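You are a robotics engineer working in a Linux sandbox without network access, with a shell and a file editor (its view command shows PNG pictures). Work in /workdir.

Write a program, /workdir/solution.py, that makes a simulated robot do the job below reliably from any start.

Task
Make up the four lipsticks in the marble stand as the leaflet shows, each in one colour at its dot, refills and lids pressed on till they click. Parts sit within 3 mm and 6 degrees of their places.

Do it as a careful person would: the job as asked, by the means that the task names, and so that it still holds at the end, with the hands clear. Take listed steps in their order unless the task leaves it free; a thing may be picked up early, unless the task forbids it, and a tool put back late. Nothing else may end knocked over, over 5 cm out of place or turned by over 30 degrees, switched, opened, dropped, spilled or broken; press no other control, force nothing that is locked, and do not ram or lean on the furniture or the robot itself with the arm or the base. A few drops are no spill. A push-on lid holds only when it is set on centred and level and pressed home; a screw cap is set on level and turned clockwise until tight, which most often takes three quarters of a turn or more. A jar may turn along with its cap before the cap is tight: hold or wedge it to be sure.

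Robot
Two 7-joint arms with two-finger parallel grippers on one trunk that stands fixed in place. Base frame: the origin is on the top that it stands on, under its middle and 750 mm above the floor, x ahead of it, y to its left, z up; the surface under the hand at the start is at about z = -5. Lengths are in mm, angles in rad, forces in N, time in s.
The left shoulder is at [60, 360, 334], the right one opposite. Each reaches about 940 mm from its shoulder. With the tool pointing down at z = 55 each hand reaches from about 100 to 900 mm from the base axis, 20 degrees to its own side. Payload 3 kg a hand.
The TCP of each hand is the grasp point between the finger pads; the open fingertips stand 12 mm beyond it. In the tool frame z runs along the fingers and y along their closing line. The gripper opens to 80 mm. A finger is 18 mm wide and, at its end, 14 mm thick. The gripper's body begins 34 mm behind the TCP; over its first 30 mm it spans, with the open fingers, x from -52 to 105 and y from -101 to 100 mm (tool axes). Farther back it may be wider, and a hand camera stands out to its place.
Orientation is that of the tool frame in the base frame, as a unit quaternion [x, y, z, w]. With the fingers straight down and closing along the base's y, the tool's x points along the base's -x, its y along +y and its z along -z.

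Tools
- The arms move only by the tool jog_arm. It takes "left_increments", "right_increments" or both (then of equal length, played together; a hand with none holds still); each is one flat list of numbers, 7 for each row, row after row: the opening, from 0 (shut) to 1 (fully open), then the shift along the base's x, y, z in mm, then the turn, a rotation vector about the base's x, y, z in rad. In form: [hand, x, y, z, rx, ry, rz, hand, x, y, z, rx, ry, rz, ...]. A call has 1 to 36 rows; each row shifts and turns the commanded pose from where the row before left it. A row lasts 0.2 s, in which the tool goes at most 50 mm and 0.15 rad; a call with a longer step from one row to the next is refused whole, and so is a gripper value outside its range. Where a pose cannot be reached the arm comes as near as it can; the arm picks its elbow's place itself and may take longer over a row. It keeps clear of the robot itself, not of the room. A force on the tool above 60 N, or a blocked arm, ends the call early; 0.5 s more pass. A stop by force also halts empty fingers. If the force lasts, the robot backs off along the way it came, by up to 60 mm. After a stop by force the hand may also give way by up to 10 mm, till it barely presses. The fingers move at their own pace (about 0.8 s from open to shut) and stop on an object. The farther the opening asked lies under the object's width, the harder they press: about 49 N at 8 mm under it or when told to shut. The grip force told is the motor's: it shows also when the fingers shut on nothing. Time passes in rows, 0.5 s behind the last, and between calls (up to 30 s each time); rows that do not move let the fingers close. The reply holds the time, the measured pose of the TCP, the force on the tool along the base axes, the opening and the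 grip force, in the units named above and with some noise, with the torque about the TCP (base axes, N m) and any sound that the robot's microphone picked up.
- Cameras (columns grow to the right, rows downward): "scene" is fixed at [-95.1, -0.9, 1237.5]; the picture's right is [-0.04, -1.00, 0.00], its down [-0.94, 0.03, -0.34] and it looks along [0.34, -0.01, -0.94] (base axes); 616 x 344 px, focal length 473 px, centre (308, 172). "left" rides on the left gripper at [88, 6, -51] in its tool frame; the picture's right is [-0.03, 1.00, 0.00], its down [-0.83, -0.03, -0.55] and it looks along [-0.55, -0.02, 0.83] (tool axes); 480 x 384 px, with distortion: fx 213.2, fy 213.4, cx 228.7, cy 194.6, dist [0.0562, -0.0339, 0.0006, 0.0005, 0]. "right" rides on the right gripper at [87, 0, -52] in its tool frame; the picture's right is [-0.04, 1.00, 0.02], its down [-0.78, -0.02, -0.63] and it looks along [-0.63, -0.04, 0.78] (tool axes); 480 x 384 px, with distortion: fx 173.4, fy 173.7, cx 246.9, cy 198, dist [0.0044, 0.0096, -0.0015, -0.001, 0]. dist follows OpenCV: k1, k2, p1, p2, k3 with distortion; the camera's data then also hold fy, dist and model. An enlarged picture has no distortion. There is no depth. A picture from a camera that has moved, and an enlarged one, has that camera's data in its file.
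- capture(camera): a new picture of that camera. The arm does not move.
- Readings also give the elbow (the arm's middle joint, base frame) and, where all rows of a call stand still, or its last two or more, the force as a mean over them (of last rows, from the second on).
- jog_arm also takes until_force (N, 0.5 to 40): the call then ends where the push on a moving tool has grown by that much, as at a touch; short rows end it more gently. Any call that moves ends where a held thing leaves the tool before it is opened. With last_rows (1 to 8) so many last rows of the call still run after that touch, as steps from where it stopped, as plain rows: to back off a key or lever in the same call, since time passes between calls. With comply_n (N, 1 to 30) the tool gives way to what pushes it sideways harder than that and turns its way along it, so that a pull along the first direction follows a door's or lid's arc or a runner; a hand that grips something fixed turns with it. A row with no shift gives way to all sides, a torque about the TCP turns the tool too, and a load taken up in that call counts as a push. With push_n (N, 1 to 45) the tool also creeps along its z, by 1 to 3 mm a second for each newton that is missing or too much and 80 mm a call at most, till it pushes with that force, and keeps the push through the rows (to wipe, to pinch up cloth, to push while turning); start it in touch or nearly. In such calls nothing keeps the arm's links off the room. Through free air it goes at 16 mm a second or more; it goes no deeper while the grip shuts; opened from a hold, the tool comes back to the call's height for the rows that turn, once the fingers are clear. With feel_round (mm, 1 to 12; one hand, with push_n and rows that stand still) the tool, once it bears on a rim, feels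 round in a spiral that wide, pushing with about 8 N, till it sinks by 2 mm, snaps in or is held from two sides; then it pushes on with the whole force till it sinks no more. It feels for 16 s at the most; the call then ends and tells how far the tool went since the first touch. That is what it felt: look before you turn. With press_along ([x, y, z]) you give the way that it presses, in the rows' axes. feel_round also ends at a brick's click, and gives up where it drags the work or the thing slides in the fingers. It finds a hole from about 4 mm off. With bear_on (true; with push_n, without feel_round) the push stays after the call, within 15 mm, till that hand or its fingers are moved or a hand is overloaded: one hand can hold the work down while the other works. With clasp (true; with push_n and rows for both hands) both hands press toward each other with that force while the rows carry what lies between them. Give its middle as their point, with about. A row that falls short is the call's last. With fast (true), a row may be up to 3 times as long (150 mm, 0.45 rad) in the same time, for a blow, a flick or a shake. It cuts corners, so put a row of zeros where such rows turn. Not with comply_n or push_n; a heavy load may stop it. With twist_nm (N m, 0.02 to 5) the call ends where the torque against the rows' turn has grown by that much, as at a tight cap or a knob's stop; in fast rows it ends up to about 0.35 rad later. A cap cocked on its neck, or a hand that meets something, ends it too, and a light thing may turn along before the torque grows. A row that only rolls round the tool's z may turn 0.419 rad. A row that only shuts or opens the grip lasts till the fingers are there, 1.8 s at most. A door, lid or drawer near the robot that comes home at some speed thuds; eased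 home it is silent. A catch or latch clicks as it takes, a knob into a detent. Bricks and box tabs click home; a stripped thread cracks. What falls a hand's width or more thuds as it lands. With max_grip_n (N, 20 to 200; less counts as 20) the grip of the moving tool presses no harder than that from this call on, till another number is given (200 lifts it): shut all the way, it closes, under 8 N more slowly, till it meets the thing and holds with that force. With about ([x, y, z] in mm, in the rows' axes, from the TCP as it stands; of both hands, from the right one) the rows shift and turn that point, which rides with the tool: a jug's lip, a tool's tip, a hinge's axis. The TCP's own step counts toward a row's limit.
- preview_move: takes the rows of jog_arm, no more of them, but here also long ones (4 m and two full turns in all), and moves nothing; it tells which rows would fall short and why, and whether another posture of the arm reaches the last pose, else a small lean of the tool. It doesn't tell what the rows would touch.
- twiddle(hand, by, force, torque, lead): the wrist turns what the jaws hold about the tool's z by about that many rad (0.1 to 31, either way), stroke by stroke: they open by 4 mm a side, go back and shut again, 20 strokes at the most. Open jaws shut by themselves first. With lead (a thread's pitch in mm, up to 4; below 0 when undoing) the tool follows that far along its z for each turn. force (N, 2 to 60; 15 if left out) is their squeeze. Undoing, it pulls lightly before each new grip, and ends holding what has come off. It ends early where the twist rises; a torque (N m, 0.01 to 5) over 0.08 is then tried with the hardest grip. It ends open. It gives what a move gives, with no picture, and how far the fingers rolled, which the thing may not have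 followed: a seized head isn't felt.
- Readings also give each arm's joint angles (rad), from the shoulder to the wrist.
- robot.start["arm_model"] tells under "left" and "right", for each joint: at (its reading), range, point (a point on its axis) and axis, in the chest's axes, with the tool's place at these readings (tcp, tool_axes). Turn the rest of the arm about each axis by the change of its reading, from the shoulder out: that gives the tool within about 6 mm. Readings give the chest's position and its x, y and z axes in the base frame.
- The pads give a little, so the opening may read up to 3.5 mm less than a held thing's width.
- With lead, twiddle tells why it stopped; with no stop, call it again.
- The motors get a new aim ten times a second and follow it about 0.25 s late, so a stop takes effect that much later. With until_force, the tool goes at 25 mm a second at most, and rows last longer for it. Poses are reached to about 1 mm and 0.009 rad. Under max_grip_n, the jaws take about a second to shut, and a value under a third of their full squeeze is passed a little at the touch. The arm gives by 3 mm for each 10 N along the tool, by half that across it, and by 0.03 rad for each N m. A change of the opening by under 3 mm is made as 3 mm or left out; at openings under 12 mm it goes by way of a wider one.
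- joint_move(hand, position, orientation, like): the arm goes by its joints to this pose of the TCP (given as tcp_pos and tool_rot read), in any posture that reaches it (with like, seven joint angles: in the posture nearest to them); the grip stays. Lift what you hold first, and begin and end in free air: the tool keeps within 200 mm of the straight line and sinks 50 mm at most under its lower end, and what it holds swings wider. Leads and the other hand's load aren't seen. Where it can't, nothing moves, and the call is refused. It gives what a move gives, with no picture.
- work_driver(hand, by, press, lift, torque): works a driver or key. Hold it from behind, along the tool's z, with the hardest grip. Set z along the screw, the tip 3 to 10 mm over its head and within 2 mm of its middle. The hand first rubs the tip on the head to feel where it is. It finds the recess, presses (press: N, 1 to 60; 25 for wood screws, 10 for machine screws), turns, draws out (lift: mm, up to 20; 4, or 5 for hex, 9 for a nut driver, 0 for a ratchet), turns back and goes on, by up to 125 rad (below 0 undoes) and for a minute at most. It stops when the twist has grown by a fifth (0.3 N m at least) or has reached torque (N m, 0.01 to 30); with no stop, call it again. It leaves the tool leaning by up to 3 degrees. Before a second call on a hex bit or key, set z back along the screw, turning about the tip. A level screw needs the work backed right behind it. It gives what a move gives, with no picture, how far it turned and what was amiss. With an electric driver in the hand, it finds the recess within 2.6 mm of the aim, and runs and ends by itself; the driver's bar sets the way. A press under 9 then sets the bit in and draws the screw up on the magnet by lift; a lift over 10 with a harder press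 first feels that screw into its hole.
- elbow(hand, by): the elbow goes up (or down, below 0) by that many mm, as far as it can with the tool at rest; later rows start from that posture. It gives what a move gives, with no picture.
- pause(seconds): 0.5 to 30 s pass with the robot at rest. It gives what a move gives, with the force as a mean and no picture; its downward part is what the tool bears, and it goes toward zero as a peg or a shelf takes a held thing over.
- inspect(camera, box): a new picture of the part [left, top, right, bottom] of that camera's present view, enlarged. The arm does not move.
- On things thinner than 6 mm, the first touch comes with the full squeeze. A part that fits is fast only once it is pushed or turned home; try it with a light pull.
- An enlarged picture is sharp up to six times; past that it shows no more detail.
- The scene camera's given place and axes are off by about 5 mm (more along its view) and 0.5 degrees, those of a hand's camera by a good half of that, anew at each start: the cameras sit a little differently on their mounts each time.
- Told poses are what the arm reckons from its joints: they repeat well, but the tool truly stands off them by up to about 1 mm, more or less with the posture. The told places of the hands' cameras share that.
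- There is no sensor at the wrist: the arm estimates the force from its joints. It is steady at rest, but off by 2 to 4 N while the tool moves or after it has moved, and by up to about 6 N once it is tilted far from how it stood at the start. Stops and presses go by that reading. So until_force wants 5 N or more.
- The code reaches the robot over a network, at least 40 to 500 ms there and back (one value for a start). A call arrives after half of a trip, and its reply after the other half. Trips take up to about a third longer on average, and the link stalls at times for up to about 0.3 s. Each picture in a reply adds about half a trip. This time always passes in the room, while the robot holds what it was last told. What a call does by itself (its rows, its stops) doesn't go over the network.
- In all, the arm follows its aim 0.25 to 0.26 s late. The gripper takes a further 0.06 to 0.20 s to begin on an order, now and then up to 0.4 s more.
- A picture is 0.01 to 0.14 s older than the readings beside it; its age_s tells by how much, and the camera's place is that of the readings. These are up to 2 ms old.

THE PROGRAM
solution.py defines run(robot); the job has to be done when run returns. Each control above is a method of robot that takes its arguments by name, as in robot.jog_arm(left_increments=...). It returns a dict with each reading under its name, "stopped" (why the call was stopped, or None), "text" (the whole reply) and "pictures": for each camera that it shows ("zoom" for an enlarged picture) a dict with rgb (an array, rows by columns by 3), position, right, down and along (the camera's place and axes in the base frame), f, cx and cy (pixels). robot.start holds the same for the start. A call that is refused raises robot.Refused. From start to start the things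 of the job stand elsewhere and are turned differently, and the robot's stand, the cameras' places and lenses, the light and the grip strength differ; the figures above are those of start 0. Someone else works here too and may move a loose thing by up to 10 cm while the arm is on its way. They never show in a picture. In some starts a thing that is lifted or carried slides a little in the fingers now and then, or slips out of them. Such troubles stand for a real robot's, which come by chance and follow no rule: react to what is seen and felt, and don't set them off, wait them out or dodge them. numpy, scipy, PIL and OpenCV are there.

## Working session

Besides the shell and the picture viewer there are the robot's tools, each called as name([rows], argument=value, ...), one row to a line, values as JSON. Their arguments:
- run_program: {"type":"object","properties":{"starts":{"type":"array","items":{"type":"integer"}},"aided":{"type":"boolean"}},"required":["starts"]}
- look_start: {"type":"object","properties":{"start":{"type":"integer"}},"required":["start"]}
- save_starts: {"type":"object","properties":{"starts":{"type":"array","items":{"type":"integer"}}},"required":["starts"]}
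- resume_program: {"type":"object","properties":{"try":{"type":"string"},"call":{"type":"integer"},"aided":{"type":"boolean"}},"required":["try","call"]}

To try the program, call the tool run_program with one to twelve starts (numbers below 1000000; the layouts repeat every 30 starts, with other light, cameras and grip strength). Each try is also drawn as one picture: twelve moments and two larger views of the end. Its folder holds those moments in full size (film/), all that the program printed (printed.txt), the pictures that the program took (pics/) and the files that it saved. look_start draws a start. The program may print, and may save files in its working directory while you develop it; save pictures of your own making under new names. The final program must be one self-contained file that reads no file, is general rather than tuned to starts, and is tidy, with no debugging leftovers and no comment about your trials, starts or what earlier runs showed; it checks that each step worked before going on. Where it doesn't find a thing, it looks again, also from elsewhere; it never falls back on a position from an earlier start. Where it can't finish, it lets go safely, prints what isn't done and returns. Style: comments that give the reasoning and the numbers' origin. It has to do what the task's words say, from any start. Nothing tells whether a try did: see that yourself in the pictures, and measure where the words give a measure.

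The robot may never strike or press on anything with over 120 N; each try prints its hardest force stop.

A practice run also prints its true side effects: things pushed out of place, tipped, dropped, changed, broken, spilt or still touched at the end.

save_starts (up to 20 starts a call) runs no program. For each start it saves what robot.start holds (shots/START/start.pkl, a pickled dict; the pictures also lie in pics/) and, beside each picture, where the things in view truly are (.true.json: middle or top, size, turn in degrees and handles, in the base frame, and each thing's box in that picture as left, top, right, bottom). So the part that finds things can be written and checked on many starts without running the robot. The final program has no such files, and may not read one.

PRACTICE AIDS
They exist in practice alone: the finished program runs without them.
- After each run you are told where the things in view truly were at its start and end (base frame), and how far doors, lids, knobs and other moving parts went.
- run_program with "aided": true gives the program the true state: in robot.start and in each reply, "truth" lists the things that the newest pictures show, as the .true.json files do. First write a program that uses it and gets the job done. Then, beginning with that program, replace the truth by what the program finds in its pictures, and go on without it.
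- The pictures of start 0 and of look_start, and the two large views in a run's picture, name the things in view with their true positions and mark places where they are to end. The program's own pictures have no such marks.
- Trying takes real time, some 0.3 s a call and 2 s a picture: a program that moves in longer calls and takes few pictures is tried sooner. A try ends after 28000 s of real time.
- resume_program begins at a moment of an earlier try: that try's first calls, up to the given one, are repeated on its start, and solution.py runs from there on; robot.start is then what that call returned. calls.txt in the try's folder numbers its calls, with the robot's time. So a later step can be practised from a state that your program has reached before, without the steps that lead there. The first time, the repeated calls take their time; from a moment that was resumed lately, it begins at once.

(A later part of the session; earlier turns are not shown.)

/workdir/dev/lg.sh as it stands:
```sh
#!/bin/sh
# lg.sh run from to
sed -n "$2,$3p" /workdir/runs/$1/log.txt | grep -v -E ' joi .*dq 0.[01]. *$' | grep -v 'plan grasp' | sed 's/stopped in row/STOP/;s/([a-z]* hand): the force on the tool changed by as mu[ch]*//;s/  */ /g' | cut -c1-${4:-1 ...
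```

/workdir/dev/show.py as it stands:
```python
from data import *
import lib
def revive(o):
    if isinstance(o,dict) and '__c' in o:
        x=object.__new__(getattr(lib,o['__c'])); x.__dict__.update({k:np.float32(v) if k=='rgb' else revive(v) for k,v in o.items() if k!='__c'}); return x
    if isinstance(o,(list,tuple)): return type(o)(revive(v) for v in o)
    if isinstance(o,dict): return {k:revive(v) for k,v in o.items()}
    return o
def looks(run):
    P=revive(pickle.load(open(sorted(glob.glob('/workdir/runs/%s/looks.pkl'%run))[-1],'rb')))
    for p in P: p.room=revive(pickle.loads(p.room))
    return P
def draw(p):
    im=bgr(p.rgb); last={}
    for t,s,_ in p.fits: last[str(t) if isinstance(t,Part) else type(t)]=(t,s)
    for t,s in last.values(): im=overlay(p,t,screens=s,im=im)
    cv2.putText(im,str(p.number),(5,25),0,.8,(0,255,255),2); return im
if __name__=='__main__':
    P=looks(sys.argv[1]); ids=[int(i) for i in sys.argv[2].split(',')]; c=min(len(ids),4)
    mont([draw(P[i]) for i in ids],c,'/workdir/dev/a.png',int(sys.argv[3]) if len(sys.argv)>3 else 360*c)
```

```bash
cd /workdir; cat dev/src/90_job.py
```

```text
# ------------------------------------------------------------------- the job

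HARDEST_PRESS = 55.0   # N; a click takes up to 42, the reading is off by up to 6, and the robot stops at 60
MOST_SETBACKS = 12     # for one part


class Job:
    def __init__(self, robot):
        self.link, self.room = Link(robot), Room()
        self.arms = [Arm(self.link, hand) for hand in HANDS]
        self.mover = Mover(self.arms, self.room)
        self.planner = Planner(self.mover)
        self.eyes = Eyes(self.link, self.planner)
        self.setbacks = collections.Counter()
        self.stale = False   # whether the whole table wants a new look

    def approach(self, key, plan):
        """Bring a hand before a loose part, and plan anew after a close look at it."""
        for looks in range(4):
            option = plan(self.room.loose[key])
            if not option:
                raise Blocked(f"there is no room for a hand at the {self.room.loose[key]}")
            option.arm.let_go(max(option.opening, 26))   # so that the fingers do not hide the part
            if looks and is_before(option.arm, option.poses[1]):
                break
            self.mover.go(option)
            if looks < 3:
                self.planner.spurned.append(option.poses[1])
                self.eyes.look_closely(option.arm, key)
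                self.planner.spurned.pop()
        option.arm.let_go(option.opening)
        option.arm.line(backed(option.poses[1], 42))
        return option

    def nudge(self, key):
        """Slide a part, slowly and with little more than a touch, to where there is more room round it."""
        option = self.approach(key, self.planner.nudge)
        part, arm, (_, start, *_, end) = self.room.loose[key], option.arm, option.poses
        self.planner.spurned.append(start)
        if arm.feel_to(start, 5.0) < 3:
            sink = 3.5 * (start.p[2] - FINGERTIP > part.middle[2])   # on the part's back, that bears with 10 N
            arm.line(start.shifted(-sink * UP), 1.5)
            arm.line(end.shifted(-sink * UP), 3.0, until_force=TOUCH + 3 * sink)
            self.room.loose[key] = part.at(part.pose.shifted((arm.pose.p - start.p) * [1, 1, 0]))
        arm.line(backed(arm.pose, HOVER), 10.0)

    def pick(self, key):
        option = self.approach(key, self.planner.grasp)
        part, arm, (hover, grip, clear, lifted) = self.room.loose[key], option.arm, option.poses
        if arm.feel_to(grip, 5.0) < 3:
            arm.close_on(part, option.grip.span, option.grip.squeeze)
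        if not arm.load:
            self.planner.spurned.append(grip)
            arm.let_go(option.opening)
            arm.line(hover)
            raise Setback(f"the {arm.hand} hand did not get hold of the {part}")
        del self.room.loose[key]
        for goal, step in ((clear, 5.0), (lifted, 15.0)):
            arm.line(goal, step)
        arm.check_hold()

    def put_down(self, arm):
        """Set the held part on a free piece of the table, from where it can be taken in a better grip."""
        option = self.planner.free_place(arm)
        if not option:
            raise Setback(f"there is no free place for the {arm.load}")
        above, down = option.poses
        self.mover.go(option)
        arm.line(down.shifted(20 * UP))
        arm.feel_to(down.shifted(-4 * UP), 2.5)
        self.room.loose[arm.load.key] = arm.held
        arm.let_go(option.opening)
        arm.line(above)

    def hand_over(self, giver):
        """A part that was taken by its foot goes to the other hand, which takes it by its top."""
        taker = self.mover.partner(giver)
        postures = self.planner.handover(giver)
        if not postures:
            return self.put_down(giver)
        width = 2 * giver.load.radius
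        self.mover.park(taker)
        taker.let_go(width + 2 * PLAYS[0])
        for arm, posture in zip((giver, taker), postures):
            self.mover.travel(arm, posture)
            giver.check_hold()
        hover = taker.pose
        self.eyes.see_load(giver, taker.camera.look_at(ball(giver.held.middle, 42)))
        part = giver.held
        grip = Pose(part.pose.world(UP * top_grip_height(part)), frame(-part.axis, hover.R[:, 0]))
        giving = Hand(giver, giver.pose.p, giver.pose.R, giver.opening)
        gap = Hand(taker, grip.p, grip.R, taker.opening).gap_to(giving)[0]
        if gap < 2 or not hover.near(backed(grip, HOVER), 25, 0.25):
            raise Setback(f"the {part} has shifted in the {giver.hand} hand")
        taker.line(backed(grip, 42))
        if taker.feel_to(grip, 5.0) < 3:
            taker.close_on(part, width)
        if not taker.load:
            taker.let_go(width + 2 * PLAYS[0])
            taker.line(backed(grip, HOVER))
            raise Setback(f"the {taker.hand} hand did not get hold of the {part}")
        giver.let_go(width + 2 * PLAYS[1])
        giver.line(backed(giver.pose, 40))
        taker.check_hold()

    def press(self, arm):
        """Push down in steps, each mm of which adds about 3 N, until it clicks; then take the push off."""
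        for _ in range(18):
            spare = HARDEST_PRESS - arm.force[2]
            if self.link.clicked or spare < 3:
                break
            arm.jog(-UP * (2 if spare > 10 else 1), np.zeros(3), 2, rest=2)
        if arm.aim.p[2] < arm.pose.p[2]:
            arm.jog((arm.pose.p[2] - arm.aim.p[2]) * UP, np.zeros(3), 3)
        return self.link.clicked

    def press_lid(self, arm, top):
        """A lid's smooth wall may slide through the pads before it clicks, so the shut fingertips press on its top."""
        touching, opening = Pose(top + TIP_REACH * UP, frame(-UP, arm.pose.R[:, 0])), arm.opening
        arm.line(touching.shifted(10 * UP), 12.0)
        arm.set_opening(0)
        arm.feel_to(touching.shifted(-4 * UP), 1.2)
        self.press(arm)
        arm.line(touching.shifted(10 * UP), 5.0)
        arm.let_go(opening)
        return self.link.clicked

    def come_off(self, arm, key):
        """Rise from a seated part. Should it cling to a pad, it is wiped off while its hole still guides it."""
        rise = 8.0   # half the depth of a hole
        raised = arm.pose.shifted(rise * UP)
        arm.line(raised, 4.0, rest=1)
        for stroke in (6, 8, 10, 10):   # 10 mm keep the fingers off the neighbours
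            if not self.eyes.has_risen(arm, key, rise):
                break
            for side in (1, -1, 0):
                arm.line(raised.shifted(side * stroke * raised.R[:, 0]), 4.0)

    def lower_in(self, arm, home, above):
        """Slide the held part into its seat; a refill, whose soft bullet cannot be pressed on, until it clicks."""
        part, mouth = arm.load, self.planner.mouth(arm.load)
        arm.line(home.shifted((mouth + 10) * UP))
        arm.line(home.shifted((mouth + 3) * UP), 4.0, rest=2)
        arm.check_hold()
        self.link.clicked = False
        arm.feel_to(home.shifted(-4 * UP), 2.5)
        arm.check_hold()
        # Holes, cases and sleeves are all over 14 mm deep; the clicks lie in the last few.
        deep_enough = home.p[2] + (3 if part.kind == "case" else 7)
        if deep_enough < arm.pose.p[2] < home.p[2] + mouth + 2:
            arm.feel_for_hole()
        gone_in = arm.pose.p[2] < deep_enough
        if not gone_in or (part.kind == "refill" and not self.press(arm)):
            arm.line(Pose([*arm.pose.p[:2], above.p[2]], arm.pose.R), 8.0)
            raise Setback(f"the {part} did not " + ("click" if gone_in else "go in"))

    def insert(self, arm):
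        part, option = arm.load, self.planner.insertion(arm, arm.load)
        if not option:
            return self.put_down(arm)
        above, _, planned = option.poses
        self.mover.go(option)
        self.planner.spurned.append(planned)
        foot = self.eyes.see_seat(arm)
        home = setting_down(arm.load, foot, UP, planned.R)
        if not (held_by_top(arm.load) and home.near(planned, 5, 0.06)):
            self.planner.spurned.pop()
            raise Setback(f"the {part} has shifted in the {arm.hand} hand")
        self.lower_in(arm, home, above)
        arm.let_go(option.opening)
        self.come_off(arm, part.key)
        fast = part.kind != "lid" or self.link.clicked or self.press_lid(arm, foot + part.length * UP)
        arm.line(home.shifted(HOVER * UP), 12.0)
        if not fast:
            self.room.loose[part.key] = self.room.stand.seat(*part.key)
            raise Setback(f"the {part} did not click")
        self.planner.spurned.pop()
        self.note_seated(part.key)
        self.eyes.check_home(arm, part.key)

    def note_seated(self, key):
        self.room.loose.pop(key, None)
        self.room.seated.add(key)
        self.link.clicked = False

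    def next_part(self, keys):
        """Lying parts next to the stand go first, before tall ones in it are in the hand's way."""
        def rank(key):
            part = self.room.loose[key]
            option = self.planner.grasp(part)
            return (not option, self.setbacks[key] // 3, bool(option) and option.grip.squeeze < 200,
                    part.stands, self.room.stand.box.distance(part.middle))
        return min(keys, key=rank)

    def bring_home(self, key):
        """From wherever the part is: take it, turn it over or shift it as needed, and put it in."""
        for _ in range(8):
            holder = next((arm for arm in self.arms if arm.load), None)
            if not holder:
                try:
                    self.pick(key)
                except Blocked:
                    self.make_room(key)
            elif holder.load.key != key or self.setbacks[key] % 4 == 3:
                self.setbacks[key] += holder.load.key == key   # a grip that keeps failing is given up once
                self.put_down(holder)
            elif held_by_top(holder.load):
                self.insert(holder)
            else:
                self.hand_over(holder)
            if key in self.room.seated:
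                return
        raise Setback("no grip leads on")

    def make_room(self, key):
        part = self.room.loose[key]
        neighbours = [other for other in self.room.loose.values()
                      if other is not part and other.distance(part.surface()).min() < 30 and self.planner.grasp(other)]
        if neighbours:
            self.pick(min(neighbours, key=lambda other: other.distance(part.middle)).key)
        else:
            self.nudge(key)

    def find_all(self):
        """Every part has to be known, if only so that no hand runs into it."""
        wanted = {key for key in self.eyes.missing() if self.setbacks[key] < MOST_SETBACKS}
        for attempt in range(4):
            if self.stale or (attempt and wanted & self.eyes.missing()):
                self.eyes.survey()
                self.stale = False
            self.eyes.search(wanted)
        for key in wanted & self.eyes.missing():
            self.setbacks[key] = MOST_SETBACKS
        # A part that slipped over its seat may have clicked in as it landed. Lifting it would lift its case.
        for key, part in list(self.room.loose.items()):
            if self.link.clicked and np.linalg.norm(part.middle - self.room.stand.seat(*key).middle) < 5:
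                self.note_seated(key)

    def recover(self, setback):
        """Note what the hands still hold, and lift them clear."""
        print(f"Setback: {setback}.")
        for arm in self.arms:
            if arm.load and arm.opening < THINNEST:
                arm.let_go(FULL_OPENING / 2)
            if arm.pose.p[2] < self.room.table + 110:
                arm.line(Pose([*arm.pose.p[:2], self.room.table + 120], arm.pose.R))
        if isinstance(setback, Blocked):   # with nothing else left, what failed before gets another chance
            self.planner.spurned.clear()
        self.stale |= isinstance(setback, (Lost, Blocked)) or bool(self.eyes.missing())

    def due(self):
        """The parts still to do in the first of the leaflet's steps that is not finished."""
        for kind in KINDS:
            keys = [(kind, colour) for colour in range(4) if self.room.is_ready_for(kind, colour)
                    and (kind, colour) not in self.room.seated and self.setbacks[kind, colour] < MOST_SETBACKS]
            if keys:
                return keys
        return []

    def work(self):
        while keys := self.due():
            key = next((arm.load.key for arm in self.arms if arm.load and arm.load.key in keys), None)
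            try:
                if self.stale or not key:
                    self.find_all()
                if key or set(keys) & set(self.room.loose):
                    key = key or self.next_part([k for k in keys if k in self.room.loose])
                    self.bring_home(key)
            except Setback as setback:
                self.setbacks[key or keys[0]] += 2 if isinstance(setback, Blocked) else 1
                self.recover(setback)

    def prepare(self):
        for _ in range(3):
            try:
                for arm in self.arms:
                    arm.line(Pose([*arm.pose.p[:2], 400], arm.pose.R), 40.0)
                self.eyes.get_to_know()
                return True
            except Setback as setback:
                print(f"Setback: {setback}.")
        return False

    def finish(self):
        """Leave nothing in the hands, take them clear, and tell what is not done."""
        for arm in self.arms:
            try:
                if arm.load:
                    self.put_down(arm)
                self.mover.park(arm)
            except Setback as setback:
                self.recover(setback)
        done = self.room.seated - self.room.doubtful
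        undone = [f"{COLOURS[colour]} {kind}" for kind in KINDS for colour in range(4) if (kind, colour) not in done]
        print("Not in place: " + ", ".join(undone) + "." if undone else "All four lipsticks are made up.")


def run(robot):
    job = Job(robot)
    if job.prepare():
        job.work()
    job.finish()
```

```bash
cd /workdir; dev/lg.sh 050_start7 712 735; echo ------; dev/lg.sh 050_start7 950 980; echo -----; dev/lg.sh 050_start12 558 582
```

```text
 red lid [ 271 -407 4] [-0.6 -0.8 0. ]; pink lid [ 364 -377 4] [-0.8 0.6 0. ]; purple lid [ 361 -511 4] [ 0.1 -1. 0. ]; orange lid [ 316 -310 4] [0.7 
 plan nudge red refill -> right cost 4.7 w 0.0 o 3.0 z [ 0. 0. -1.] x [-0.6 -0.8 0. ] 0.7s
NUDGE ('refill', 0)
 plan nudge red refill -> right cost 4.7 w 0.0 o 3.0 z [ 0. 0. -1.] x [-0.6 -0.8 0. ] 0.7s
 look_closely right ('refill', 0)
 note_parts 
 red refill [286 35 1] [-0.9 -0.4 0. ]
 fit pic112 red refill sup 0.93 d [ 0. 0. -0.] rot [-0.1 0.2 0.2]
 plan nudge red refill -> right cost 3.5 w 0.0 o 3.0 z [ 0. 0. -1.] x [-0.6 -0.8 0. ] 0.6s
 #484 821s jog r [286.1 35.8 81.3] F [-0.3 0.3 -1.6] o 3.7 
 #485 822s jog r [286.2 35. 63.2] F [-0.1 0.2 -1. ] o 3.7 
 #486 824s jog r [285.8 34.9 21.6] F [-0.2 -1.5 -2.4] o 3.7 
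 #487 825s jog r [285.7 35.2 21.5] F [-4.1 -6. 12.7] o 3.7 
 #488 826s jog r [288.1 36.4 21.3] F [-3.2 -3.8 5.4] o 3.7 STOP 3 
 #489 828s jog r [286.9 36.2 84.6] F [-0.5 -2.5 -1.5] o 3.7 
DROPPED drag [286.3 35.7 0.9] [288.1 36.4 0.9] [290.0, 38.0, 1.0]
PICK ('refill', 0)
------
 fit pic143 orange refill sup 0.28 d [ 0. -0.5 -0. ] rot [-0. -0.1 0. ]
 #654 1114s jog r [329.6 -89.1 113.7] F [-2.7 -1.7 -2.9] o 27.0 
 check_home right ('refill', 1)
 fit pic144 Stand sup 1.00 d [-0. 0. -0.1] rot [-0. -0. 0.]
 fit pic144 orange refill sup 0.70 d [ 0.2 -0.1 -0.5] rot [ 0. -0.1 0. ]
 plan nudge pink refill -> right cost 4.5 w 0.0 o 3.0 z [ 0. 0. -1.] x [ 0.1 -1. 0. ] 0.5s
NUDGE ('refill', 2)
 plan nudge pink refill -> right cost 4.5 w 0.0 o 3.0 z [ 0. 0. -1.] x [ 0.1 -1. 0. ] 0.5s
 look_closely right ('refill', 2)
 fit pic145 Rack sup 0.77 d [-0.5 -1.3 0. ] rot [0. 0. 0.]
 note_parts 
 pink refill [389 -26 1] [-0.1 1. 0. ]
 fit pic145 pink refill sup 0.90 d [-0. 0. 0.] rot [ 0. 0. -0.1]
 plan nudge pink refill -> right cost 3.5 w 0.0 o 3.0 z [ 0. 0. -1.] x [ 0.1 -1. 0. ] 0.4s
 #658 1121s jog r [388.8 -24.9 81.8] F [-0.5 -2. -1.4] o 2.2 
 #659 1122s jog r [388.9 -25.4 63.5] F [ 0.4 -0.8 -0.1] o 2.2 
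 #660 1124s jog r [389.3 -25.1 21.6] F [-0.6 -1.1 -2.3] o 2.2 
 #661 1125s jog r [389.7 -25. 21.1] F [-1.5 -3.9 7.7] o 2.4 
 #662 1127s jog r [389.4 -7.7 21.5] F [ 0.1 -0.9 1.6] o 2.2 STOP 8 (right hand): the force on the tool passed its limit 
 #663 1129s jog r [389.6 -8.5 81.9] F [-1.2 -1.3 -1.9] o 2.2 
DROPPED drag [389.1 -24.6 0.9] [389.4 -7.7 0.9] [396.0, -24.0, 2.0]
PICK ('refill', 2)
 #666 1132s jog r [389.5 -8.5 81.4] F [-1.1 -1.5 -1.9] o 64.4 
 look_closely right ('refill', 2)
 fit pic146 Rack sup 0.63 d [1.1 0.4 0. ] rot [ 0. 0. -0.1]
 note_parts 
-----
 plan nudge red refill -> left cost 4.6 w 0.0 o 3.0 z [ 0. 0. -1.] x [-0.7 0.7 0. ] 0.8s
NUDGE ('refill', 0)
 plan nudge red refill -> left cost 4.6 w 0.0 o 3.0 z [ 0. 0. -1.] x [-0.7 0.7 0. ] 0.8s
 #426 668s jog l [400.1 324.3 619.7] F [ 0.6 2. -0.9] o 25.8 
 look_closely left ('refill', 0)
 note_parts 
 red refill [418 -25 1] [0.3 1. 0. ]
 fit pic104 red refill sup 0.97 d [-0. -0. -0.1] rot [ 0.1 -0. 0.3]
 plan nudge red refill -> left cost 3.5 w 0.0 o 3.0 z [ 0. 0. -1.] x [-0.7 0.7 0. ] 0.6s
 #433 681s jog l [418.4 -25.2 81.6] F [ 0.2 1.1 -0.4] o 3.4 
 #434 682s jog l [417.9 -25.3 63.4] F [ 1.2 0.3 -0.3] o 3.4 
 #435 684s jog l [418. -25.3 22.5] F [0.3 1.3 1.9] o 3.4 
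 #436 686s jog l [420.3 -26.4 22.3] F [1.7 2.2 9.9] o 3.4 
 #437 688s jog l [417.1 -35.2 22.2] F [1.5 1.3 0.4] o 3.4 STOP 6 
 #438 690s jog l [417. -36. 83.8] F [0.3 1. 0. ] o 3.4 
DROPPED drag [418.6 -25.1 1.4] [417.1 -35.2 1.4] [417.0, -35.0, 2.0]
PICK ('refill', 0)
```

```bash
cd /workdir; cat dev/src/30_robot.py
```

```text
# ---------------------------------------------------------- arms and cameras

FULL_OPENING = 80.0
FINGERTIP = 12.0    # the fingertips stand this far beyond the TCP
PAD_HALF = 9.0      # half a finger's width
THINNEST = 7.0      # a refill's stem is 12 mm or more, and the pads give by up to 3.5
TOUCH = 7.0         # N; the force reading drifts by up to 4 N in a move


class Setback(Exception):
    """A step did not work; the job looks again and goes on from what it sees."""


class Lost(Setback):
    """The room is not as it was thought to be, so all of it has to be looked at again."""


class Blocked(Setback):
    """No grip on a part has room."""


class Picture:
    """An undistorted picture and the pose of its camera."""

    def __init__(self, rgb, f, centre, pose, tool=None, blinds=()):
        self.rgb, self.f, self.centre = rgb, f, np.array(centre, float)
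        self.pose, self.tool = pose, tool
        self.blinds = list(blinds)   # boxes of the camera's own gripper
        self.size = np.array(rgb.shape[1::-1])
        self.level = np.percentile(rgb[::8, ::8].max(axis=-1), 65)   # about the table's brightness

    def project(self, points):
        local = self.pose.local(points)
        return self.centre + self.f * local[..., :2] / np.maximum(local[..., 2:], 1.0)

    def edge(self, points, tangents):
        """Pixels and normals of edge points; the normals point out of an anticlockwise outline."""
        pixels = self.project(points)
        return pixels, unit(self.project(points + 0.01 * tangents) - pixels)[:, ::-1] * [-1, 1]

    def rays(self, pixels):
        flat = (np.asarray(pixels, float) - self.centre) / self.f
        return unit(flat @ self.pose.R[:, :2].T + self.pose.R[:, 2])

    def on_level(self, pixels, z):
        rays = self.rays(pixels)
        return self.pose.p + rays * (z - self.pose.p[2]) / np.minimum(rays[..., 2:], -0.02)

    def pixel_size(self, point):
        """Millimetres per pixel at a point."""
        return max(self.pose.local(point)[2], 1.0) / self.f

    def shows(self, points, border=2):
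        pixels = self.project(points)
        seen = np.all((pixels > border) & (pixels < self.size - 1 - border), axis=-1)
        for box in self.blinds:
            seen &= ~box.hides(self.pose.p, points, 0.5)
        return seen

    def sample(self, pixels):
        """Colours at a grid of pixel places."""
        return cv2.remap(self.rgb, np.float32(pixels), None, cv2.INTER_LINEAR,
                         borderMode=cv2.BORDER_REPLICATE)


class Camera:
    """Takes enlarged pictures, and corrects their told poses by what was measured."""

    def __init__(self, link, name, arm=None):
        self.link, self.name, self.arm = link, name, arm
        self.lens = link.call("capture", camera=name)["pictures"][name]
        self.size = np.array(self.lens["rgb"].shape[1::-1], float)
        self.correction = Pose(np.zeros(3), np.eye(3))
        self.gain = np.ones(3, np.float32)
        self.mounts = []
        self.note_mount(self.lens)

    @staticmethod
    def told(data):
        axes = np.column_stack([data["right"], data["down"], data["along"]])
        return Pose(data["position"], Rotation.from_matrix(axes).as_matrix())

    def note_mount(self, data):
        """The tool's turn is told to 3 digits only, so the mount is a mean over the first pictures."""
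        if len(self.mounts) < 9:
            self.mounts.append(self.arm.pose.inverse() @ self.told(data) if self.arm else self.told(data))
            self.mount = Pose(np.mean([m.p for m in self.mounts], axis=0),
                              Rotation.from_matrix([m.R for m in self.mounts]).mean().as_matrix())

    @property
    def pose(self):
        return (self.arm.pose @ self.mount if self.arm else self.mount) @ self.correction

    def pixels(self, points):
        """Where points lie in the plain view; good enough to aim an enlargement."""
        local = self.pose.local(points)
        return [self.lens["cx"], self.lens["cy"]] + self.lens["f"] * local[..., :2] / np.maximum(local[..., 2:], 1.0)

    def take(self, middle=None, zoom=1.0):
        half = self.size / 2 / np.clip(zoom, 1.0, 6.0)
        middle = half if middle is None else np.clip(middle, half, self.size - half)
        box = [int(round(v)) for v in (*(middle - half), *(middle + half))]
        data = self.link.call("inspect", camera=self.name, box=box)["pictures"]["zoom"]
        self.note_mount(data)
        tool = self.told(data) @ self.mount.inverse() if self.arm else None
        blinds = [b.carried(tool) for b in self.arm.blinds()] if self.arm else []
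        # cx and cy count from the picture's corner, array indices from the first pixel's middle.
        return Picture(np.float32(data["rgb"]) * self.gain, data["f"], (data["cx"] - 0.5, data["cy"] - 0.5),
                       self.told(data) @ self.correction, tool, blinds)

    def look_at(self, *groups):
        """The closest picture that holds all these groups of points."""
        pixels = np.clip(self.pixels(np.vstack(groups)), 0, self.size)
        low, high = pixels.min(axis=0), pixels.max(axis=0)
        return self.take((low + high) / 2, np.min(self.size / (high - low + 1)))

    def tiles(self, places, detail):
        """Overlapping pictures of the places, at about detail mm a pixel."""
        zoom = np.clip(np.linalg.norm(places.mean(axis=0) - self.pose.p) / self.lens["f"] / detail, 1, 6)
        pixels, span = self.pixels(places), self.size / zoom
        low, high = np.clip([pixels.min(axis=0), pixels.max(axis=0)], 0, self.size)
        counts = np.maximum(np.ceil((high - low - span) / (0.94 * span)), 0).astype(int) + 1
        middles = itertools.product(*map(np.linspace, low + span / 2, high - span / 2, counts))
        return [self.take(middle, zoom) for middle in middles if (np.abs(pixels - middle) < span / 2).all(axis=1).any()]

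    def balance(self, pictures, places, tint=(1.0, 1.0, 1.0)):
        """Take the colour cast out of these and all later pictures, by places of a known tint."""
        seen = np.vstack([picture.sample(picture.project(places[None]))[0][picture.shows(places)]
                          for picture in pictures])
        if len(seen):
            cast = (np.median(seen, axis=0) + 1) / tint
            self.gain *= cast.mean() / cast
            for picture in pictures:
                picture.rgb *= cast.mean() / cast


class Link:
    """Calls the robot, keeps its newest readings, and notes when it hears a click."""

    def __init__(self, robot):
        self.robot, self.readings, self.clicked = robot, dict(robot.start), False

    def call(self, control, **arguments):
        try:
            reply = getattr(self.robot, control)(**arguments)
        except self.robot.Refused as refusal:
            raise Setback(f"{control} was refused: {refusal}") from None
        self.readings.update(reply)
        self.clicked |= bool(re.search(r"^heard.*(snap|click)", reply["text"], re.MULTILINE))
        return reply


def finger_boxes(opening):
    """Each finger: its 18 x 14 mm end, and the two steps in which it thickens toward the body."""
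    steps = ((PAD_HALF, 0, 14, -6, FINGERTIP), (9.5, 5, 19, -16, -6), (10.5, 8, 27, -34, -16))
    return [Box.between((-x, side * (opening / 2 + inner), back), (x, side * (opening / 2 + outer), front))
            for side in (-1, 1) for x, inner, outer, back, front in steps]


def as_load(part, tool):
    """A part in the tool's frame after the pads have centred it and, unless it is far askew, swung it into line."""
    load = part.at(tool.inverse() @ part.pose)
    if abs(load.axis[1]) > 0.15:
        return load.at(load.pose.shifted(-load.middle * [0, 1, 0]))
    return load.at(Pose(load.pose.p * [1, 0, 1], frame_about(load.axis * [1, 0, 1])))


class Arm:
    def __init__(self, link, hand):
        self.link, self.hand = link, hand
        self.kinematics = Kinematics(link.readings, hand)
        self.asked_opening = min(self.opening, FULL_OPENING)
        self.camera = Camera(link, hand, self)
        lens = self.camera.mount
        # The body is slim at its front and widens toward the wrist. Its told span in x comes from a
        # small block on one side and, on the other, the camera: a cube behind its lens, on a stalk.
        self.body = [Box.between((-22, -102, -70), (22, 102, -34)),
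                     Box.between((-45, -102, -145), (34, 102, -70)),
                     Box.between((-52, -16, -82), (-30, 16, -45)),
                     Box(lens.shifted(-18 * lens.R[:, 2]), (20, 19, 19)),
                     Box.between((34, lens.p[1] - 9, -108), (85, lens.p[1] + 9, -68))]
        self.body_points = np.vstack([box.edges(12) for box in self.body])
        self.load = None       # the held part, in the tool's frame
        self.aim = self.pose   # the commanded pose, from which rows count

    def reading(self, name):
        return np.array(self.link.readings[f"{self.hand}_{name}"], float)

    @property
    def pose(self):
        return Pose(self.reading("tcp_pos"), Rotation.from_quat(self.reading("tool_rot")).as_matrix())

    @property
    def joints(self):
        return self.reading("joint angles")

    @property
    def opening(self):
        return float(self.reading("opening"))

    @property
    def force(self):
        return self.reading("force")

    @property
    def held(self):
        """The held part where it is in the room."""
        return self.load.at(self.pose @ self.load.pose)

    def blinds(self):
        return finger_boxes(self.opening) + self.body[:1]

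    def jog(self, shift, spin, rows, rest=0, **options):
        """Equal rows, then some at rest. True if the call was stopped early."""
        grip = self.asked_opening / FULL_OPENING
        numbers = [grip, *(shift / max(rows, 1)), *(spin / max(rows, 1))] * rows + [grip, 0, 0, 0, 0, 0, 0] * rest
        reply = self.link.call("jog_arm", **{f"{self.hand}_increments": [float(n) for n in numbers]}, **options)
        # After a touch, the commanded pose lies as far along the rows as the tool got.
        done = (self.pose.p - self.aim.p) @ shift / max(shift @ shift, 1) if reply["stopped"] else 1
        self.aim = Pose(self.aim.p + done * shift, turn(np.clip(done, 0, 1) * spin) @ self.aim.R)
        if "now the measured" in reply["text"]:
            self.aim = self.pose
        return bool(reply["stopped"])

    def line(self, goal, step=20.0, **options):
        """Straight to a pose, step mm a row. True if something stopped it."""
        shift, spin = goal.p - self.aim.p, turn_between(self.aim.R, goal.R)
        rows = max(np.linalg.norm(shift) / step, np.linalg.norm(spin) / 0.1, 1)
        stopped = self.jog(shift, spin, min(int(np.ceil(rows)), 33), **options)
        if not self.pose.near(self.aim, 4, 0.05):   # so that the next move makes up for it
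            self.aim = self.pose
        return stopped

    def feel_to(self, goal, step):
        """Slowly toward a pose until something is touched; how many mm were left."""
        way = unit(goal.p - self.pose.p)
        self.line(goal, step, until_force=TOUCH)
        return (goal.p - self.pose.p) @ way

    def feel_for_hole(self):
        """What is held stands on a rim: let it circle under a light push until it sinks in."""
        if not self.jog(np.zeros(3), np.zeros(3), 0, rest=5, push_n=12, feel_round=4, press_along=[0, 0, -1]):
            self.aim = self.pose.shifted(-2.4 * UP)   # it still pushes with 8 N, and the arm gives 3 mm for 10

    def set_opening(self, opening, squeeze=200):
        self.asked_opening = float(np.clip(opening, 0, FULL_OPENING))
        self.jog(np.zeros(3), np.zeros(3), 0, rest=2, max_grip_n=squeeze)

    def let_go(self, opening):
        opening = min(opening, FULL_OPENING)
        for _ in range(3):   # the fingers can be late in starting
            if abs(self.opening - opening) > 2 or abs(self.asked_opening - opening) > 2:
                self.set_opening(opening)
        self.load = None

    def close_on(self, part, span, squeeze=200):
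        """Shut the fingers; if they meet something no wider than the span, the part is the load."""
        for _ in range(3):
            before = self.opening
            self.set_opening(0, squeeze)
            if before - self.opening < 0.5:
                break
        if THINNEST < self.opening < span + 2:
            self.load = as_load(part, self.pose)

    def take_posture(self, joints):
        """By the joints; where that is refused, along the same way in short straight moves."""
        places, axes, _ = self.kinematics.forward(np.linspace(self.joints, joints, 4)[1:])
        try:
            stopped = self.link.call("joint_move", hand=self.hand, position=places[-1].tolist(), like=joints.tolist(),
                                     orientation=Rotation.from_matrix(axes[-1]).as_quat().tolist())["stopped"]
            self.aim = self.pose if stopped else Pose(places[-1], axes[-1])
        except Setback:
            stopped = any(self.line(Pose(*pose), 30.0) for pose in zip(places, axes))
        self.check_hold()
        if stopped or not self.pose.near(Pose(places[-1], axes[-1]), 10, 0.1):
            raise Setback(f"the {self.hand} arm was held up on its way")

    def check_hold(self):
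        if self.load and "left the tool" in self.link.readings["text"]:
            self.jog(np.zeros(3), np.zeros(3), 0, rest=8)   # in a gentle grip, empty fingers take over a second to shut
        if self.load and self.opening < THINNEST:
            part = self.load
            self.let_go(FULL_OPENING / 2)
            raise Setback(f"the {part} has slipped out of the {self.hand} hand")
```

```bash
cd /workdir; grep -n "#662" runs/050_start7/log.txt | cut -c1-600; sed -n 660,666p runs/050_start7/calls.txt | cut -c1-300; cat runs/050_start7/printed.txt | tail -30 | cut -c1-200; ls runs/050_start7 | head -30; cat dev/forcedrag.py; cat dev/dbg.py
```

```text
971:   #662 1127s jog r [389.4  -7.7  21.5] F [ 0.1 -0.9  1.6] o 2.2  stopped in row 8 (right hand): the force on the tool passed its limit 
660 1124.0 s jog_arm
661 1125.2 s jog_arm
662 1127.2 s jog_arm
663 1129.2 s jog_arm
664 1129.3 s capture
665 1129.5 s capture
666 1131.9 s jog_arm
Setback: the pink case has shifted in the left hand.
Setback: the pink case has slipped out of the left hand.
Setback: the red case has slipped out of the right hand.
Setback: the red case has slipped out of the left hand.
Setback: the red case has slipped out of the left hand.
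Setback: the red refill has slipped out of the left hand.
Setback: the red refill has slipped out of the left hand.
Setback: the red refill has slipped out of the right hand.
Setback: the orange refill has shifted in the left hand.
Setback: there is no room for a hand at the red refill.
Setback: there is no room for a hand at the red refill.
Setback: no grip leads on.
All four lipsticks are made up.
calls.txt
film
film.png
log.txt
looks.pkl
pics
printed.txt
solution.py

# ---- test harness: drags each lying refill once (never part of the final program)
pushing_poses = lambda part, way: []
_pk3 = Job.pick; _DRAGGED = set()
def _pk4(self, key):
    if key[0] == 'refill' and key not in _DRAGGED and self.planner.nudge(self.room.loose[key]):
        _DRAGGED.add(key); b = self.room.loose[key].middle; self.nudge(key); e = self.room.loose[key].middle
        t = [x['centre'] for h in HANDS for x in self.link.call('capture', camera=h)['truth'] if 'refill' in x['name']]
        _log('DROPPED drag', b, e, min(t, key=lambda c: np.linalg.norm(c - e)))
    _pk3(self, key)
Job.pick = _pk4


# ---- development logging (not part of the final program)
import pickle, time, traceback
_LOG = open('log.txt', 'w', buffering=1); _PICS = []; _J = {}; _N = [0]
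np.set_printoptions(precision=1, suppress=True, linewidth=200)
def _log(*a): print(*a, file=_LOG)
_call = Link.call
def _c(self, control, **k):
    _N[0] += 1
    try: r = _call(self, control, **k)
    except Setback as e: _log('   #%d REFUSED' % _N[0], e); raise
    h = k.get('hand') or next((x[:-11] for x in k if x.endswith('_increments')), None)
    if h:
        extra = [l[:150] for l in r['text'].splitlines() if l.startswith('heard') or 'reach' in l or 'short' in l]
        dq = ' dq %.2f' % np.abs(np.array(r[h + '_joint angles']) - k['like']).max() if 'like' in k else ''
        _log('   #%d %.0fs %s %s' % (_N[0], r['clock'], control[:3], h[0]), np.array(r[h + '_tcp_pos']), 'F', np.array(r[h + '_force']), 'o', r[h + '_opening'], dq, (r['stopped'] or '')[:70], *extra)
    return r
Link.call = _c
_take = Camera.take
def _t(self, *a, **k):
    p = _take(self, *a, **k); p.fits = []; p.number = len(_PICS); p.cam = self.name; p.call = _N[0]
    room = _J['job'].room; p.room = pickle.dumps(_plain(room)); _PICS.append(p); return p
Camera.take = _t
def _plain(o):
    if isinstance(o, (Pose, Box, Part, Stand, Rack, Leaflet, Room, Picture)):
        return {'__c': type(o).__name__, **{k: _plain(np.uint8(np.clip(v, 0, 255)) if k == 'rgb' else v) for k, v in vars(o).items()}}
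    if isinstance(o, (list, tuple)): return type(o)(_plain(v) for v in o)
    if isinstance(o, dict): return {k: _plain(v) for k, v in o.items()}
    return o
_fit = fit
def fit(thing, picture, slack, reach=4.0, screens=(), axes=np.eye(3)):
    r = _fit(thing, picture, slack, reach, screens, axes)
    if hasattr(picture, 'fits'):
        picture.fits.append((r[0], list(screens), thing))
        _log('  fit pic%d' % picture.number, thing if isinstance(thing, Part) else type(thing).__name__, 'sup %.2f' % r[1], 'd', (r[0].middle - thing.middle) @ axes, 'rot', np.degrees(turn_between(thing.pose.R, r[0].pose.R)) @ axes)
    return r
def _wrap(cls, name):
    f = getattr(cls, name)
    def g(self, *a, **k):
        t = time.process_time(); show = lambda v: v.hand if isinstance(v, Arm) else str(v)[:60] if isinstance(v, (Part, tuple, Setback, np.ndarray, set)) else ''
        if cls is not Planner: _log(name.upper() if cls is Job else ' ' + name, *map(show, a))
        r = f(self, *a, **k)
        if cls is Planner: _log('  plan', name, *map(show, a), '->', 'none' if r is None else '%s cost %.1f w %.1f o %.1f z %s x %s' % (r.arm.hand, r.cost, r.width, r.opening, r.poses[0].R[:, 2], r.poses[0].R[:, 0]) if isinstance(r, Option) else 'ok', '%.1fs' % (time.process_time() - t))
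        if name == 'note_parts': _log('    ', '; '.join('%s %s %s' % (p, p.middle.round().astype(int), p.axis) for p in map(self.room.loose.get, r) if p))
        return r
    setattr(cls, name, g)
for _n in 'nudge pick put_down hand_over insert recover make_room press come_off'.split(): _wrap(Job, _n)
for _n in 'note_parts survey look_round look_closely see_seat check_home touch_stand'.split(): _wrap(Eyes, _n)
for _n in 'nudge grasp handover free_place view'.split(): _wrap(Planner, _n)
_init = Job.__init__
def _i(self, robot): _J['job'] = self; _init(self, robot)
Job.__init__ = _i
_run = run
def run(robot):
    try: _run(robot)
    except Exception: _log(traceback.format_exc()); raise
    finally: pickle.dump(_plain(_PICS), open('looks.pkl', 'wb'))
```

```bash
cd /workdir; cat dev/src/75_grasps.py
```

```text
# ------------------------------------------------------ ways to hold and place

HOVER = 60.0       # a look is taken from this far before a grip
TIP_GAP = 1.5      # between the fingertips and what a part lies on
RUN_UP = 4.0       # between the fingertips and a part that they are to push
YAWS = np.radians(np.arange(0, 360, 15))
PLAYS = (7.0, 4.5, 3.0, 2.0)
LEANS = np.radians([0, 12, -12, 24, -24])   # of the tool, about the fingers' closing line
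MORE_LEANS = np.setdiff1d(np.radians(np.arange(-60, 61, 6)), LEANS)

GENTLE = 20.0      # N; the lightest grip, used wherever a pad may touch a bullet

# The span is what the open fingers have to pass, with one of the plays on either side.
Grip = collections.namedtuple("Grip", "pose span cost squeeze plays", defaults=[200, PLAYS])


def top_grip_height(part):
    """Where the TCP is on a part held from its top: the fingertips stay 4 mm clear of what it goes into.

    A refill is held by its gold sleeve, with the bullet free between the fingers.
    """
    top = part.sections[3, 2] if part.kind == "refill" else part.length
    return top - {"case": 2, "refill": 4.2, "lid": 6}[part.kind]


def top_grip(part, roll):
    return part.pose @ downward(UP * top_grip_height(part), roll)


def held_by_top(load):
    """Held so that it can be put in: foot first, with the fingertips well back from the foot."""
    spare = 9 if load.kind == "lid" else 4
    return load.axis[2] < -0.85 and load.pose.local(np.zeros(3))[2] > top_grip_height(load) - spare


def is_before(arm, grip):
    return arm.pose.near(backed(grip, HOVER), 20, 0.2)


def fingers_fit(pose, opening, solids):
    """A quick test, before the whole hand is tried."""
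    return all(solid.distance(pose.world(finger_points(round(opening)))).min() > 0.8 for solid in solids)


def hidden_share(arm, pose, points, screens):
    eye = (pose @ arm.camera.mount).p
    return np.any([screen.hides(eye, points) for screen in screens if screen.distance(points).min() < 100]
                  + [np.zeros(len(points), bool)], axis=0).mean()


def standing_grips(part, leans):
    upright = part.axis[2] > 0
    place = part.pose.world(UP * (top_grip_height(part) if upright else 1.0))
    # An upturned part is taken at a slant, so that neither hand has to point upward at the handover.
    for yaw, lean in itertools.product(YAWS, leans if upright else leans[np.abs(leans) > 0.35]):
        axes = frame(-part.axis if upright else part.axis, heading(yaw)) @ turn([0, lean, 0])
        corner = FINGERTIP * (np.cos(lean) - 1) + PAD_HALF * np.sin(abs(lean))   # a leaning pad reaches this much lower
        yield Grip(Pose(place + corner * UP, axes), 2 * part.radius, 6 * abs(lean))


def lowered(part, place, axes, span):
    """The pose with the place between the pads and the fingertips off what the part lies on, if there is one.

    With it comes a cost for a shallow grip: the pads' rounded tips may squeeze a part out.
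    """
    lowest = (finger_points(round(span + 10)) @ axes[2]).min() + place[2]
    floor = part.middle[2] - part.radius + 2 * part.leans   # one that leans in a hole's mouth has sunk a little
    depth = max((floor + TIP_GAP - lowest) / -axes[2, 2], 0)
    if depth < FINGERTIP - 3:
        yield Pose(place - depth * axes[:, 2], axes), 4 * ramp(FINGERTIP - depth, 6.5, 3)


def crosswise_grips(part, leans):
    """Across a lying part's foot, or, if need be askew, across its middle."""
    down = frame(part.axis, -UP)[:, 0]
    # At the foot, the pads leave a refill's sleeve and 25 mm of the others free for the second hand.
    free_from = (SEATS["lid"] - SEATS["refill"]) * part.scale if part.kind == "refill" else part.length - 25
    twists = [(roll, 0) for roll in (0, 7, -7, 13, -13)] + [(0, skew) for skew in (15, -15, 30, -30, 42, -42)]
    for side, lean, (roll, skew) in itertools.product((-1, 1), leans, np.radians(twists)):
        axes = turn(part.axis * roll + down * skew) @ frame(down, side * part.axis) @ turn([0, lean, 0])
        at_foot = min(free_from - PAD_HALF - 2.5 - 8 * abs(lean), 8.0)
        for height in [0.48 * part.length] + ([] if skew else [at_foot]):
            span = 2 * (part.radius_at(height + 4) + PAD_HALF * np.sin(abs(skew))) / np.cos(skew)
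            cost = 4 * abs(lean) + 10 * abs(roll) + 6 * abs(skew) + 0.3 * (side > 0) + 3 * (height != at_foot)
            for pose, shallow in lowered(part, part.pose.world(UP * height), axes, span):
                yield Grip(pose, span, cost + shallow, GENTLE if skew else 200)


def lengthwise_grips(part, leans):
    """Where no finger fits beside a lying part, it is taken by its ends."""
    down = frame(part.axis, -UP)[:, 0]
    for skew, aside in itertools.product(np.radians(np.arange(-20, 21, 4)), np.arange(-6, 6.1, 1.5)):
        along = turn(down * skew) @ part.axis
        across = np.cross(along, down)
        middle = part.middle + aside * across
        # How far each pad reaches onto its end of the part.
        overlap = min(PAD_HALF + 0.6 * part.radius_at(z) - abs((part.pose.world(z * UP) - middle) @ across)
                      for z in (0, part.length))
        span = np.ptp(part.surface() @ along)
        for side, lean in itertools.product((-1, 1), leans if overlap > 2.5 else ()):
            cost = 10 + 4 * (abs(lean) + abs(skew) + ramp(overlap, 8, 2) ** 2)
            for pose, shallow in lowered(part, middle, frame(down, side * across) @ turn([0, lean, 0]), span):
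                yield Grip(pose, span, cost + shallow, GENTLE, PLAYS[:2])


def pushing_poses(part, way):
    """Poses, with their costs, that have the shut fingertips just off the table behind a lying part."""
    rear = part.middle + ((part.surface() - part.middle) @ way).min() * way - part.radius * UP
    side = np.cross(UP, way)
    for yaw, lean in itertools.product(YAWS[::2], np.radians([0, 10, -10, 23, -23, 42])):
        axes = turn(UP * yaw) @ frame(-UP, way) @ turn([0, lean, 0])
        points = finger_points(3) @ axes.T
        tips = points[points[:, 2] < points[:, 2].min() + 1.5 * part.radius]
        place = (rear - ((tips @ way).max() + RUN_UP) * way - (tips @ side).mean() * side
                 + (TIP_GAP - tips[:, 2].min()) * UP)
        for aside in (0, 3.5, -3.5, 7, -7):
            yield Pose(place + aside * side, axes), 3 * abs(lean) + 3 * abs(np.sin(2 * yaw)) + 0.2 * abs(aside)


def dragging_poses(part, shift):
    """The same, on its back: the fingertips stick to it better than the table does."""
    lag = np.linalg.norm(np.cross(shift, part.axis)) / 2   # crosswise the part rolls, and goes only half the way
    for yaw, lean in itertools.product(YAWS[::2], np.radians([0, 20, -20]) if lag < PAD_HALF - 2 else ()):
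        axes = turn(UP * yaw) @ frame(-UP, part.axis) @ turn([0, lean, 0])
        # A leaning tip bears with one edge, which has to lie across the part.
        place = part.middle + part.radius * UP - axes @ [-PAD_HALF * np.sign(lean), 0, FINGERTIP]
        for aside in (0, 3, -3) if not lean or abs(np.sin(yaw)) < 0.6 else ():
            yield Pose(place + aside * np.cross(UP, part.axis), axes), 2 + 6 * abs(lean) + abs(aside)


class Planner:
    """Chooses grips, handovers and places."""

    def __init__(self, mover):
        self.mover, self.room = mover, mover.room
        self.spurned = []   # poses at which something went wrong; others are preferred from then on

    def failures(self, pose):
        return sum(pose.near(bad, 15, 0.6) for bad in self.spurned)

    def grudge(self, pose):
        return 2.5 * self.failures(pose)

    def view(self, place, heights, arms=None, yaws=YAWS):
        """A pose from which a hand's camera sees the place in the middle of its picture."""
        options = []
        for arm, (rank, height), yaw in itertools.product(arms or self.mover.arms, enumerate(heights), yaws):
            lens = arm.camera.mount.p
            # 30 degrees off the vertical, the parts show their sides and their gold does not glare.
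            back = (height - lens[2]) * np.tan(np.radians(30)) - lens[0]
            options.append(Option(arm, [downward(place + height * UP - back * heading(yaw), yaw)], 0.7 * rank,
                                  plays=(arm.opening / 2,)))
        return self.mover.choose(options, limit=3.5)   # no look is worth a contorted arm

    def grasp(self, part):
        """Poses: for the look, the grip, and lifted."""
        screens, sequels = self.room.blocks() + self.room.parts([part.key]), {}
        neighbours = [solid for solid in screens if solid.distance(part.middle) < 70]

        def sequel(arm, grip):
            load = as_load(part, grip.pose)
            name = (arm, round(grip.span), *np.round(load.axis, 1), round(load.pose.local(np.zeros(3))[2] / 3))
            if name not in sequels:
                if held_by_top(load):
                    insertion = self.insertion(arm, load)
                    sequels[name] = min(0.5 * insertion.cost, 5) if insertion else 6
                else:
                    sequels[name] = 0 if self.handover_rolls(arm, load, grip.span) else 4
            return sequels[name] + 4 * hidden_share(arm, backed(grip.pose, HOVER), part.surface()[18::3], screens)

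        best, families = None, [standing_grips] if part.stands else [crosswise_grips, lengthwise_grips]
        for (leans, good_enough), family in itertools.product([(LEANS, 14), (MORE_LEANS, 19)], families):
            if not best or best.cost > good_enough:
                best = self.mover.choose([
                    Option(arm, [backed(grip.pose, HOVER), *(grip.pose.shifted(lift * UP) for lift in (0, 20, 75))],
                           grip.cost + self.grudge(grip.pose) - is_before(arm, grip.pose), grip.span, grip.plays,
                           functools.partial(sequel, arm, grip), grip)
                    for grip in family(part, leans)
                    if fingers_fit(grip.pose, grip.span + 2 * grip.plays[-1], neighbours)
                    and self.failures(grip.pose) < 2
                    for arm in self.mover.arms],
                    [part.key], best.cost if best else np.inf) or best
        return best

    def nudge(self, part):
        """Poses for the look, at a hemmed-in lying part, and on to where the shut fingers have slid it."""
        if part.middle[2] > self.room.table + part.radius + 3:   # it would topple, or take stand or rack along
            return None
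        surface = part.surface()
        solids = [solid for solid in self.mover.fixtures() + self.room.parts([part.key])
                  if solid.distance(part.middle) < 220]

        def gaps(shift):
            return np.array([solid.distance(surface + shift).min() for solid in solids])

        # A slot between two blocks lets a part out only along itself.
        lines = np.array([part.axis, *(box.pose.R[:, 0] for box in self.room.blocks())])
        ways = unit(np.vstack([ROUND, lines, -lines]) * [1, 1, 0])
        wanted = np.array([80 if solid in TRUNK else 30 for solid in solids])
        pushes = [(4 * ramp(gaps(length * way), wanted, -2).sum() + length / 100, length, way)
                  for way, length in itertools.product(ways, (25, 50, 85, 120))
                  if all(np.all(gaps(step * way) > np.minimum(gaps(0), 2) - 2.5) for step in np.arange(length, 0, -12))]
        for _, length, way in sorted(pushes, key=lambda push: push[0])[:80]:
            options, shift = [], (length + RUN_UP) * way
            for start, cost in (*pushing_poses(part, way), *dragging_poses(part, shift)):
                poses = [backed(start, HOVER), *map(start.shifted, np.linspace(0, shift, 5))]
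                if self.failures(start) < 2 and all(fingers_fit(pose, 3, solids) for pose in poses[1::2]):
                    options += [Option(arm, poses, cost + self.grudge(start) - is_before(arm, start), plays=(1.5,))
                                for arm in self.mover.arms]
            best = self.mover.choose(options, [part.key])
            if best:
                return best
        return None

    def handover_rolls(self, giver, load, width):
        """The other hand's grips on the top of the load, in the giver's frame, that leave room between the hands."""
        grips = [top_grip(load.at(Pose(load.pose.p, frame(load.axis, [0, 1, 0]))), roll) for roll in YAWS[::2]]
        poses = [backed(grip, back) for grip in grips for back in (0, HOVER / 2, HOVER)]
        places, axes = [pose.p for pose in poses], [pose.R for pose in poses]
        gaps = least([Hand(self.mover.partner(giver), places, axes, 2 * (load.radius + play)).gap_to(
            Hand(giver, np.zeros(3), np.eye(3), width + 2 * play)) for play in (0, PLAYS[0])], len(grips))
        return [grip for grip, gap in zip(grips, gaps) if gap > 3.5] if abs(load.axis[1]) < 0.15 else []

    def handover(self, giver):
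        """Postures for the giver and, a little before its grip, the taker; or None."""
        taker, load = self.mover.partner(giver), giver.load
        grips = self.handover_rolls(giver, load, giver.opening)
        side = np.sign(taker.kinematics.shoulder[1])
        # The tool is to point down as far as the part's direction lets it; a coaxial one may roll freely.
        in_hand = [Pose(load.middle, frame(load.axis, down))
                   for down in ([UP] if abs(load.axis[2]) < 0.97 else ROUND[::9])]

        def strain(arm, pose):
            return arm.kinematics.strain(arm.kinematics.postures(pose)).min(initial=20)

        meetings = []
        # Low is preferred: a part that slips then does not roll far.
        for hold, x, y, z, yaw, rise in itertools.product(in_hand, (300, 380, 460), (-70, 70), (150, 220, 320),
                                                          (-0.5, 0, 0.5), (0.0, 0.45, 0.8)):
            toward = np.cos(rise) * heading(side * np.pi / 2 + yaw) + np.sin(rise) * UP
            pose = Pose([x, y, self.room.table + z], frame(toward, -UP)) @ hold.inverse()
            cost = strain(giver, pose) + z / 150 + np.linalg.norm(pose.p - giver.pose.p) / 1000
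            if cost < 7:
                # With the fingers crossed, the taker's camera sees a slide best and its pads undo a swing.
                meetings += [(cost + strain(taker, backed(pose @ grip, HOVER / 2)) - abs(grip.R[1, 0]),
                              pose, pose @ grip) for grip in grips]
        for cost, give, take in sorted(meetings, key=lambda meeting: meeting[0])[:400]:
            paths = {giver: [give, backed(give, 40)], taker: [backed(take, HOVER), take]}
            hands = [Hand(arm, [pose.p for pose in path], [pose.R for pose in path], 40) for arm, path in paths.items()]
            if any(min(self.mover.room_gap(hand).min(), hand.lowest().min() - self.room.table - TRAVEL_FLOOR) < 20
                   for hand in hands):
                continue
            giving = self.mover.reach(giver, paths[giver], giver.opening, self.mover.parked(taker), 5)[0]
            taking = None if giving is None else self.mover.reach(taker, paths[taker], 40, giving, 5)[0]
            if taking is not None:
                return giving, taking
        return None

    def mouth(self, part):
        """How far over its seat a part's foot is when it first meets the hole, the case or the bullet."""
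        kind = KINDS.index(part.kind)
        below = self.room.stand.seat(KINDS[kind - 1], part.colour)
        top = below.pose.p[2] + below.length if kind else self.room.stand.pose.p[2]
        return top - self.room.stand.seat(*part.key).pose.p[2]

    def insertion(self, arm, load):
        """Poses: for the look from over the seat, half way, and home."""
        seat, others = self.room.stand.seat(*load.key), self.room.parts([load.key])
        tallest = max([self.room.table + TRAVEL_FLOOR + 5]
                      + [part.pose.p[2] + part.length for part in self.room.seated_parts()])
        # From 22 mm up, the part does not hide the mouth from the camera.
        lift = max(self.mouth(load) + 22, tallest + 10 - seat.pose.p[2])
        marks = seat.pose.world(self.mouth(load) * UP / 2 + 15 * ROUND[::6])
        screens = [part for part in others if part.colour != load.colour]
        options = []
        for yaw in YAWS:
            home = setting_down(load, seat.pose.p, UP, downward(seat.pose.p, yaw).R)
            above = home.shifted(lift * UP)
            cost = 2 * hidden_share(arm, above, marks, screens) + self.grudge(home)
            options.append(Option(arm, [above, home.shifted(20 * UP), home], cost, 2 * load.radius, (5.0, 3.0)))
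        return self.mover.choose(options, but=[load.key])

    def free_place(self, arm):
        """Poses over and at a place on the table with room all round the held part."""
        load, room = arm.load, self.room
        spots = np.array(list(itertools.product(range(180, 520, 20), range(-320, 321, 20), [room.table + 10])))
        free = np.min([solid.distance(spots) for solid in self.mover.fixtures() + room.parts()], axis=0)
        free = np.minimum(free, room.leaflet.box.distance(spots) - 45)
        crowded, near_trunk = ramp(free, 75, 35), ramp(spots[:, 0], 300, 150)
        costs = 6 * crowded + 2 * near_trunk + np.linalg.norm(spots - arm.pose.p, axis=1) / 300
        options = []
        for k, yaw in itertools.product([k for k in np.argsort(costs)[:60:3] if free[k] > 35], YAWS[::2]):
            axes = downward(spots[k], yaw).R
            axis = axes @ load.axis
            # A case or lid is stood on its foot if the hand can lean that far; a slim refill only if it is upright.
            stands = axis[2] > 0.85 if load.kind == "refill" else not -0.85 < axis[2] < 0.45
            axis = np.sign(axis[2]) * UP if stands else unit(axis * [1, 1, 0])
            middle = [*spots[k, :2], room.table + (load.length / 2 if axis[2] else load.radius)]
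            pose = setting_down(load, middle - axis * load.length / 2, axis, axes)
            pose = pose.shifted(UP * max(room.table + 1.5 - Hand(arm, pose.p, pose.R, arm.opening + 12).lowest()[0], 0))
            options.append(Option(arm, [pose.shifted(75 * UP), pose], costs[k], arm.opening, (6.0,)))
        return self.mover.choose(options)


def setting_down(load, foot, axis, axes):
    """The tool pose, turned as little as may be from the axes, that gives a held part that foot and axis."""
    axes = swing(axes @ load.axis, axis) @ axes
    return Pose(foot - axes @ load.pose.p, axes)
```

```bash
cd /workdir/dev; python3 show.py 050_start7 145,146 1600
```

```text
(no output)
```

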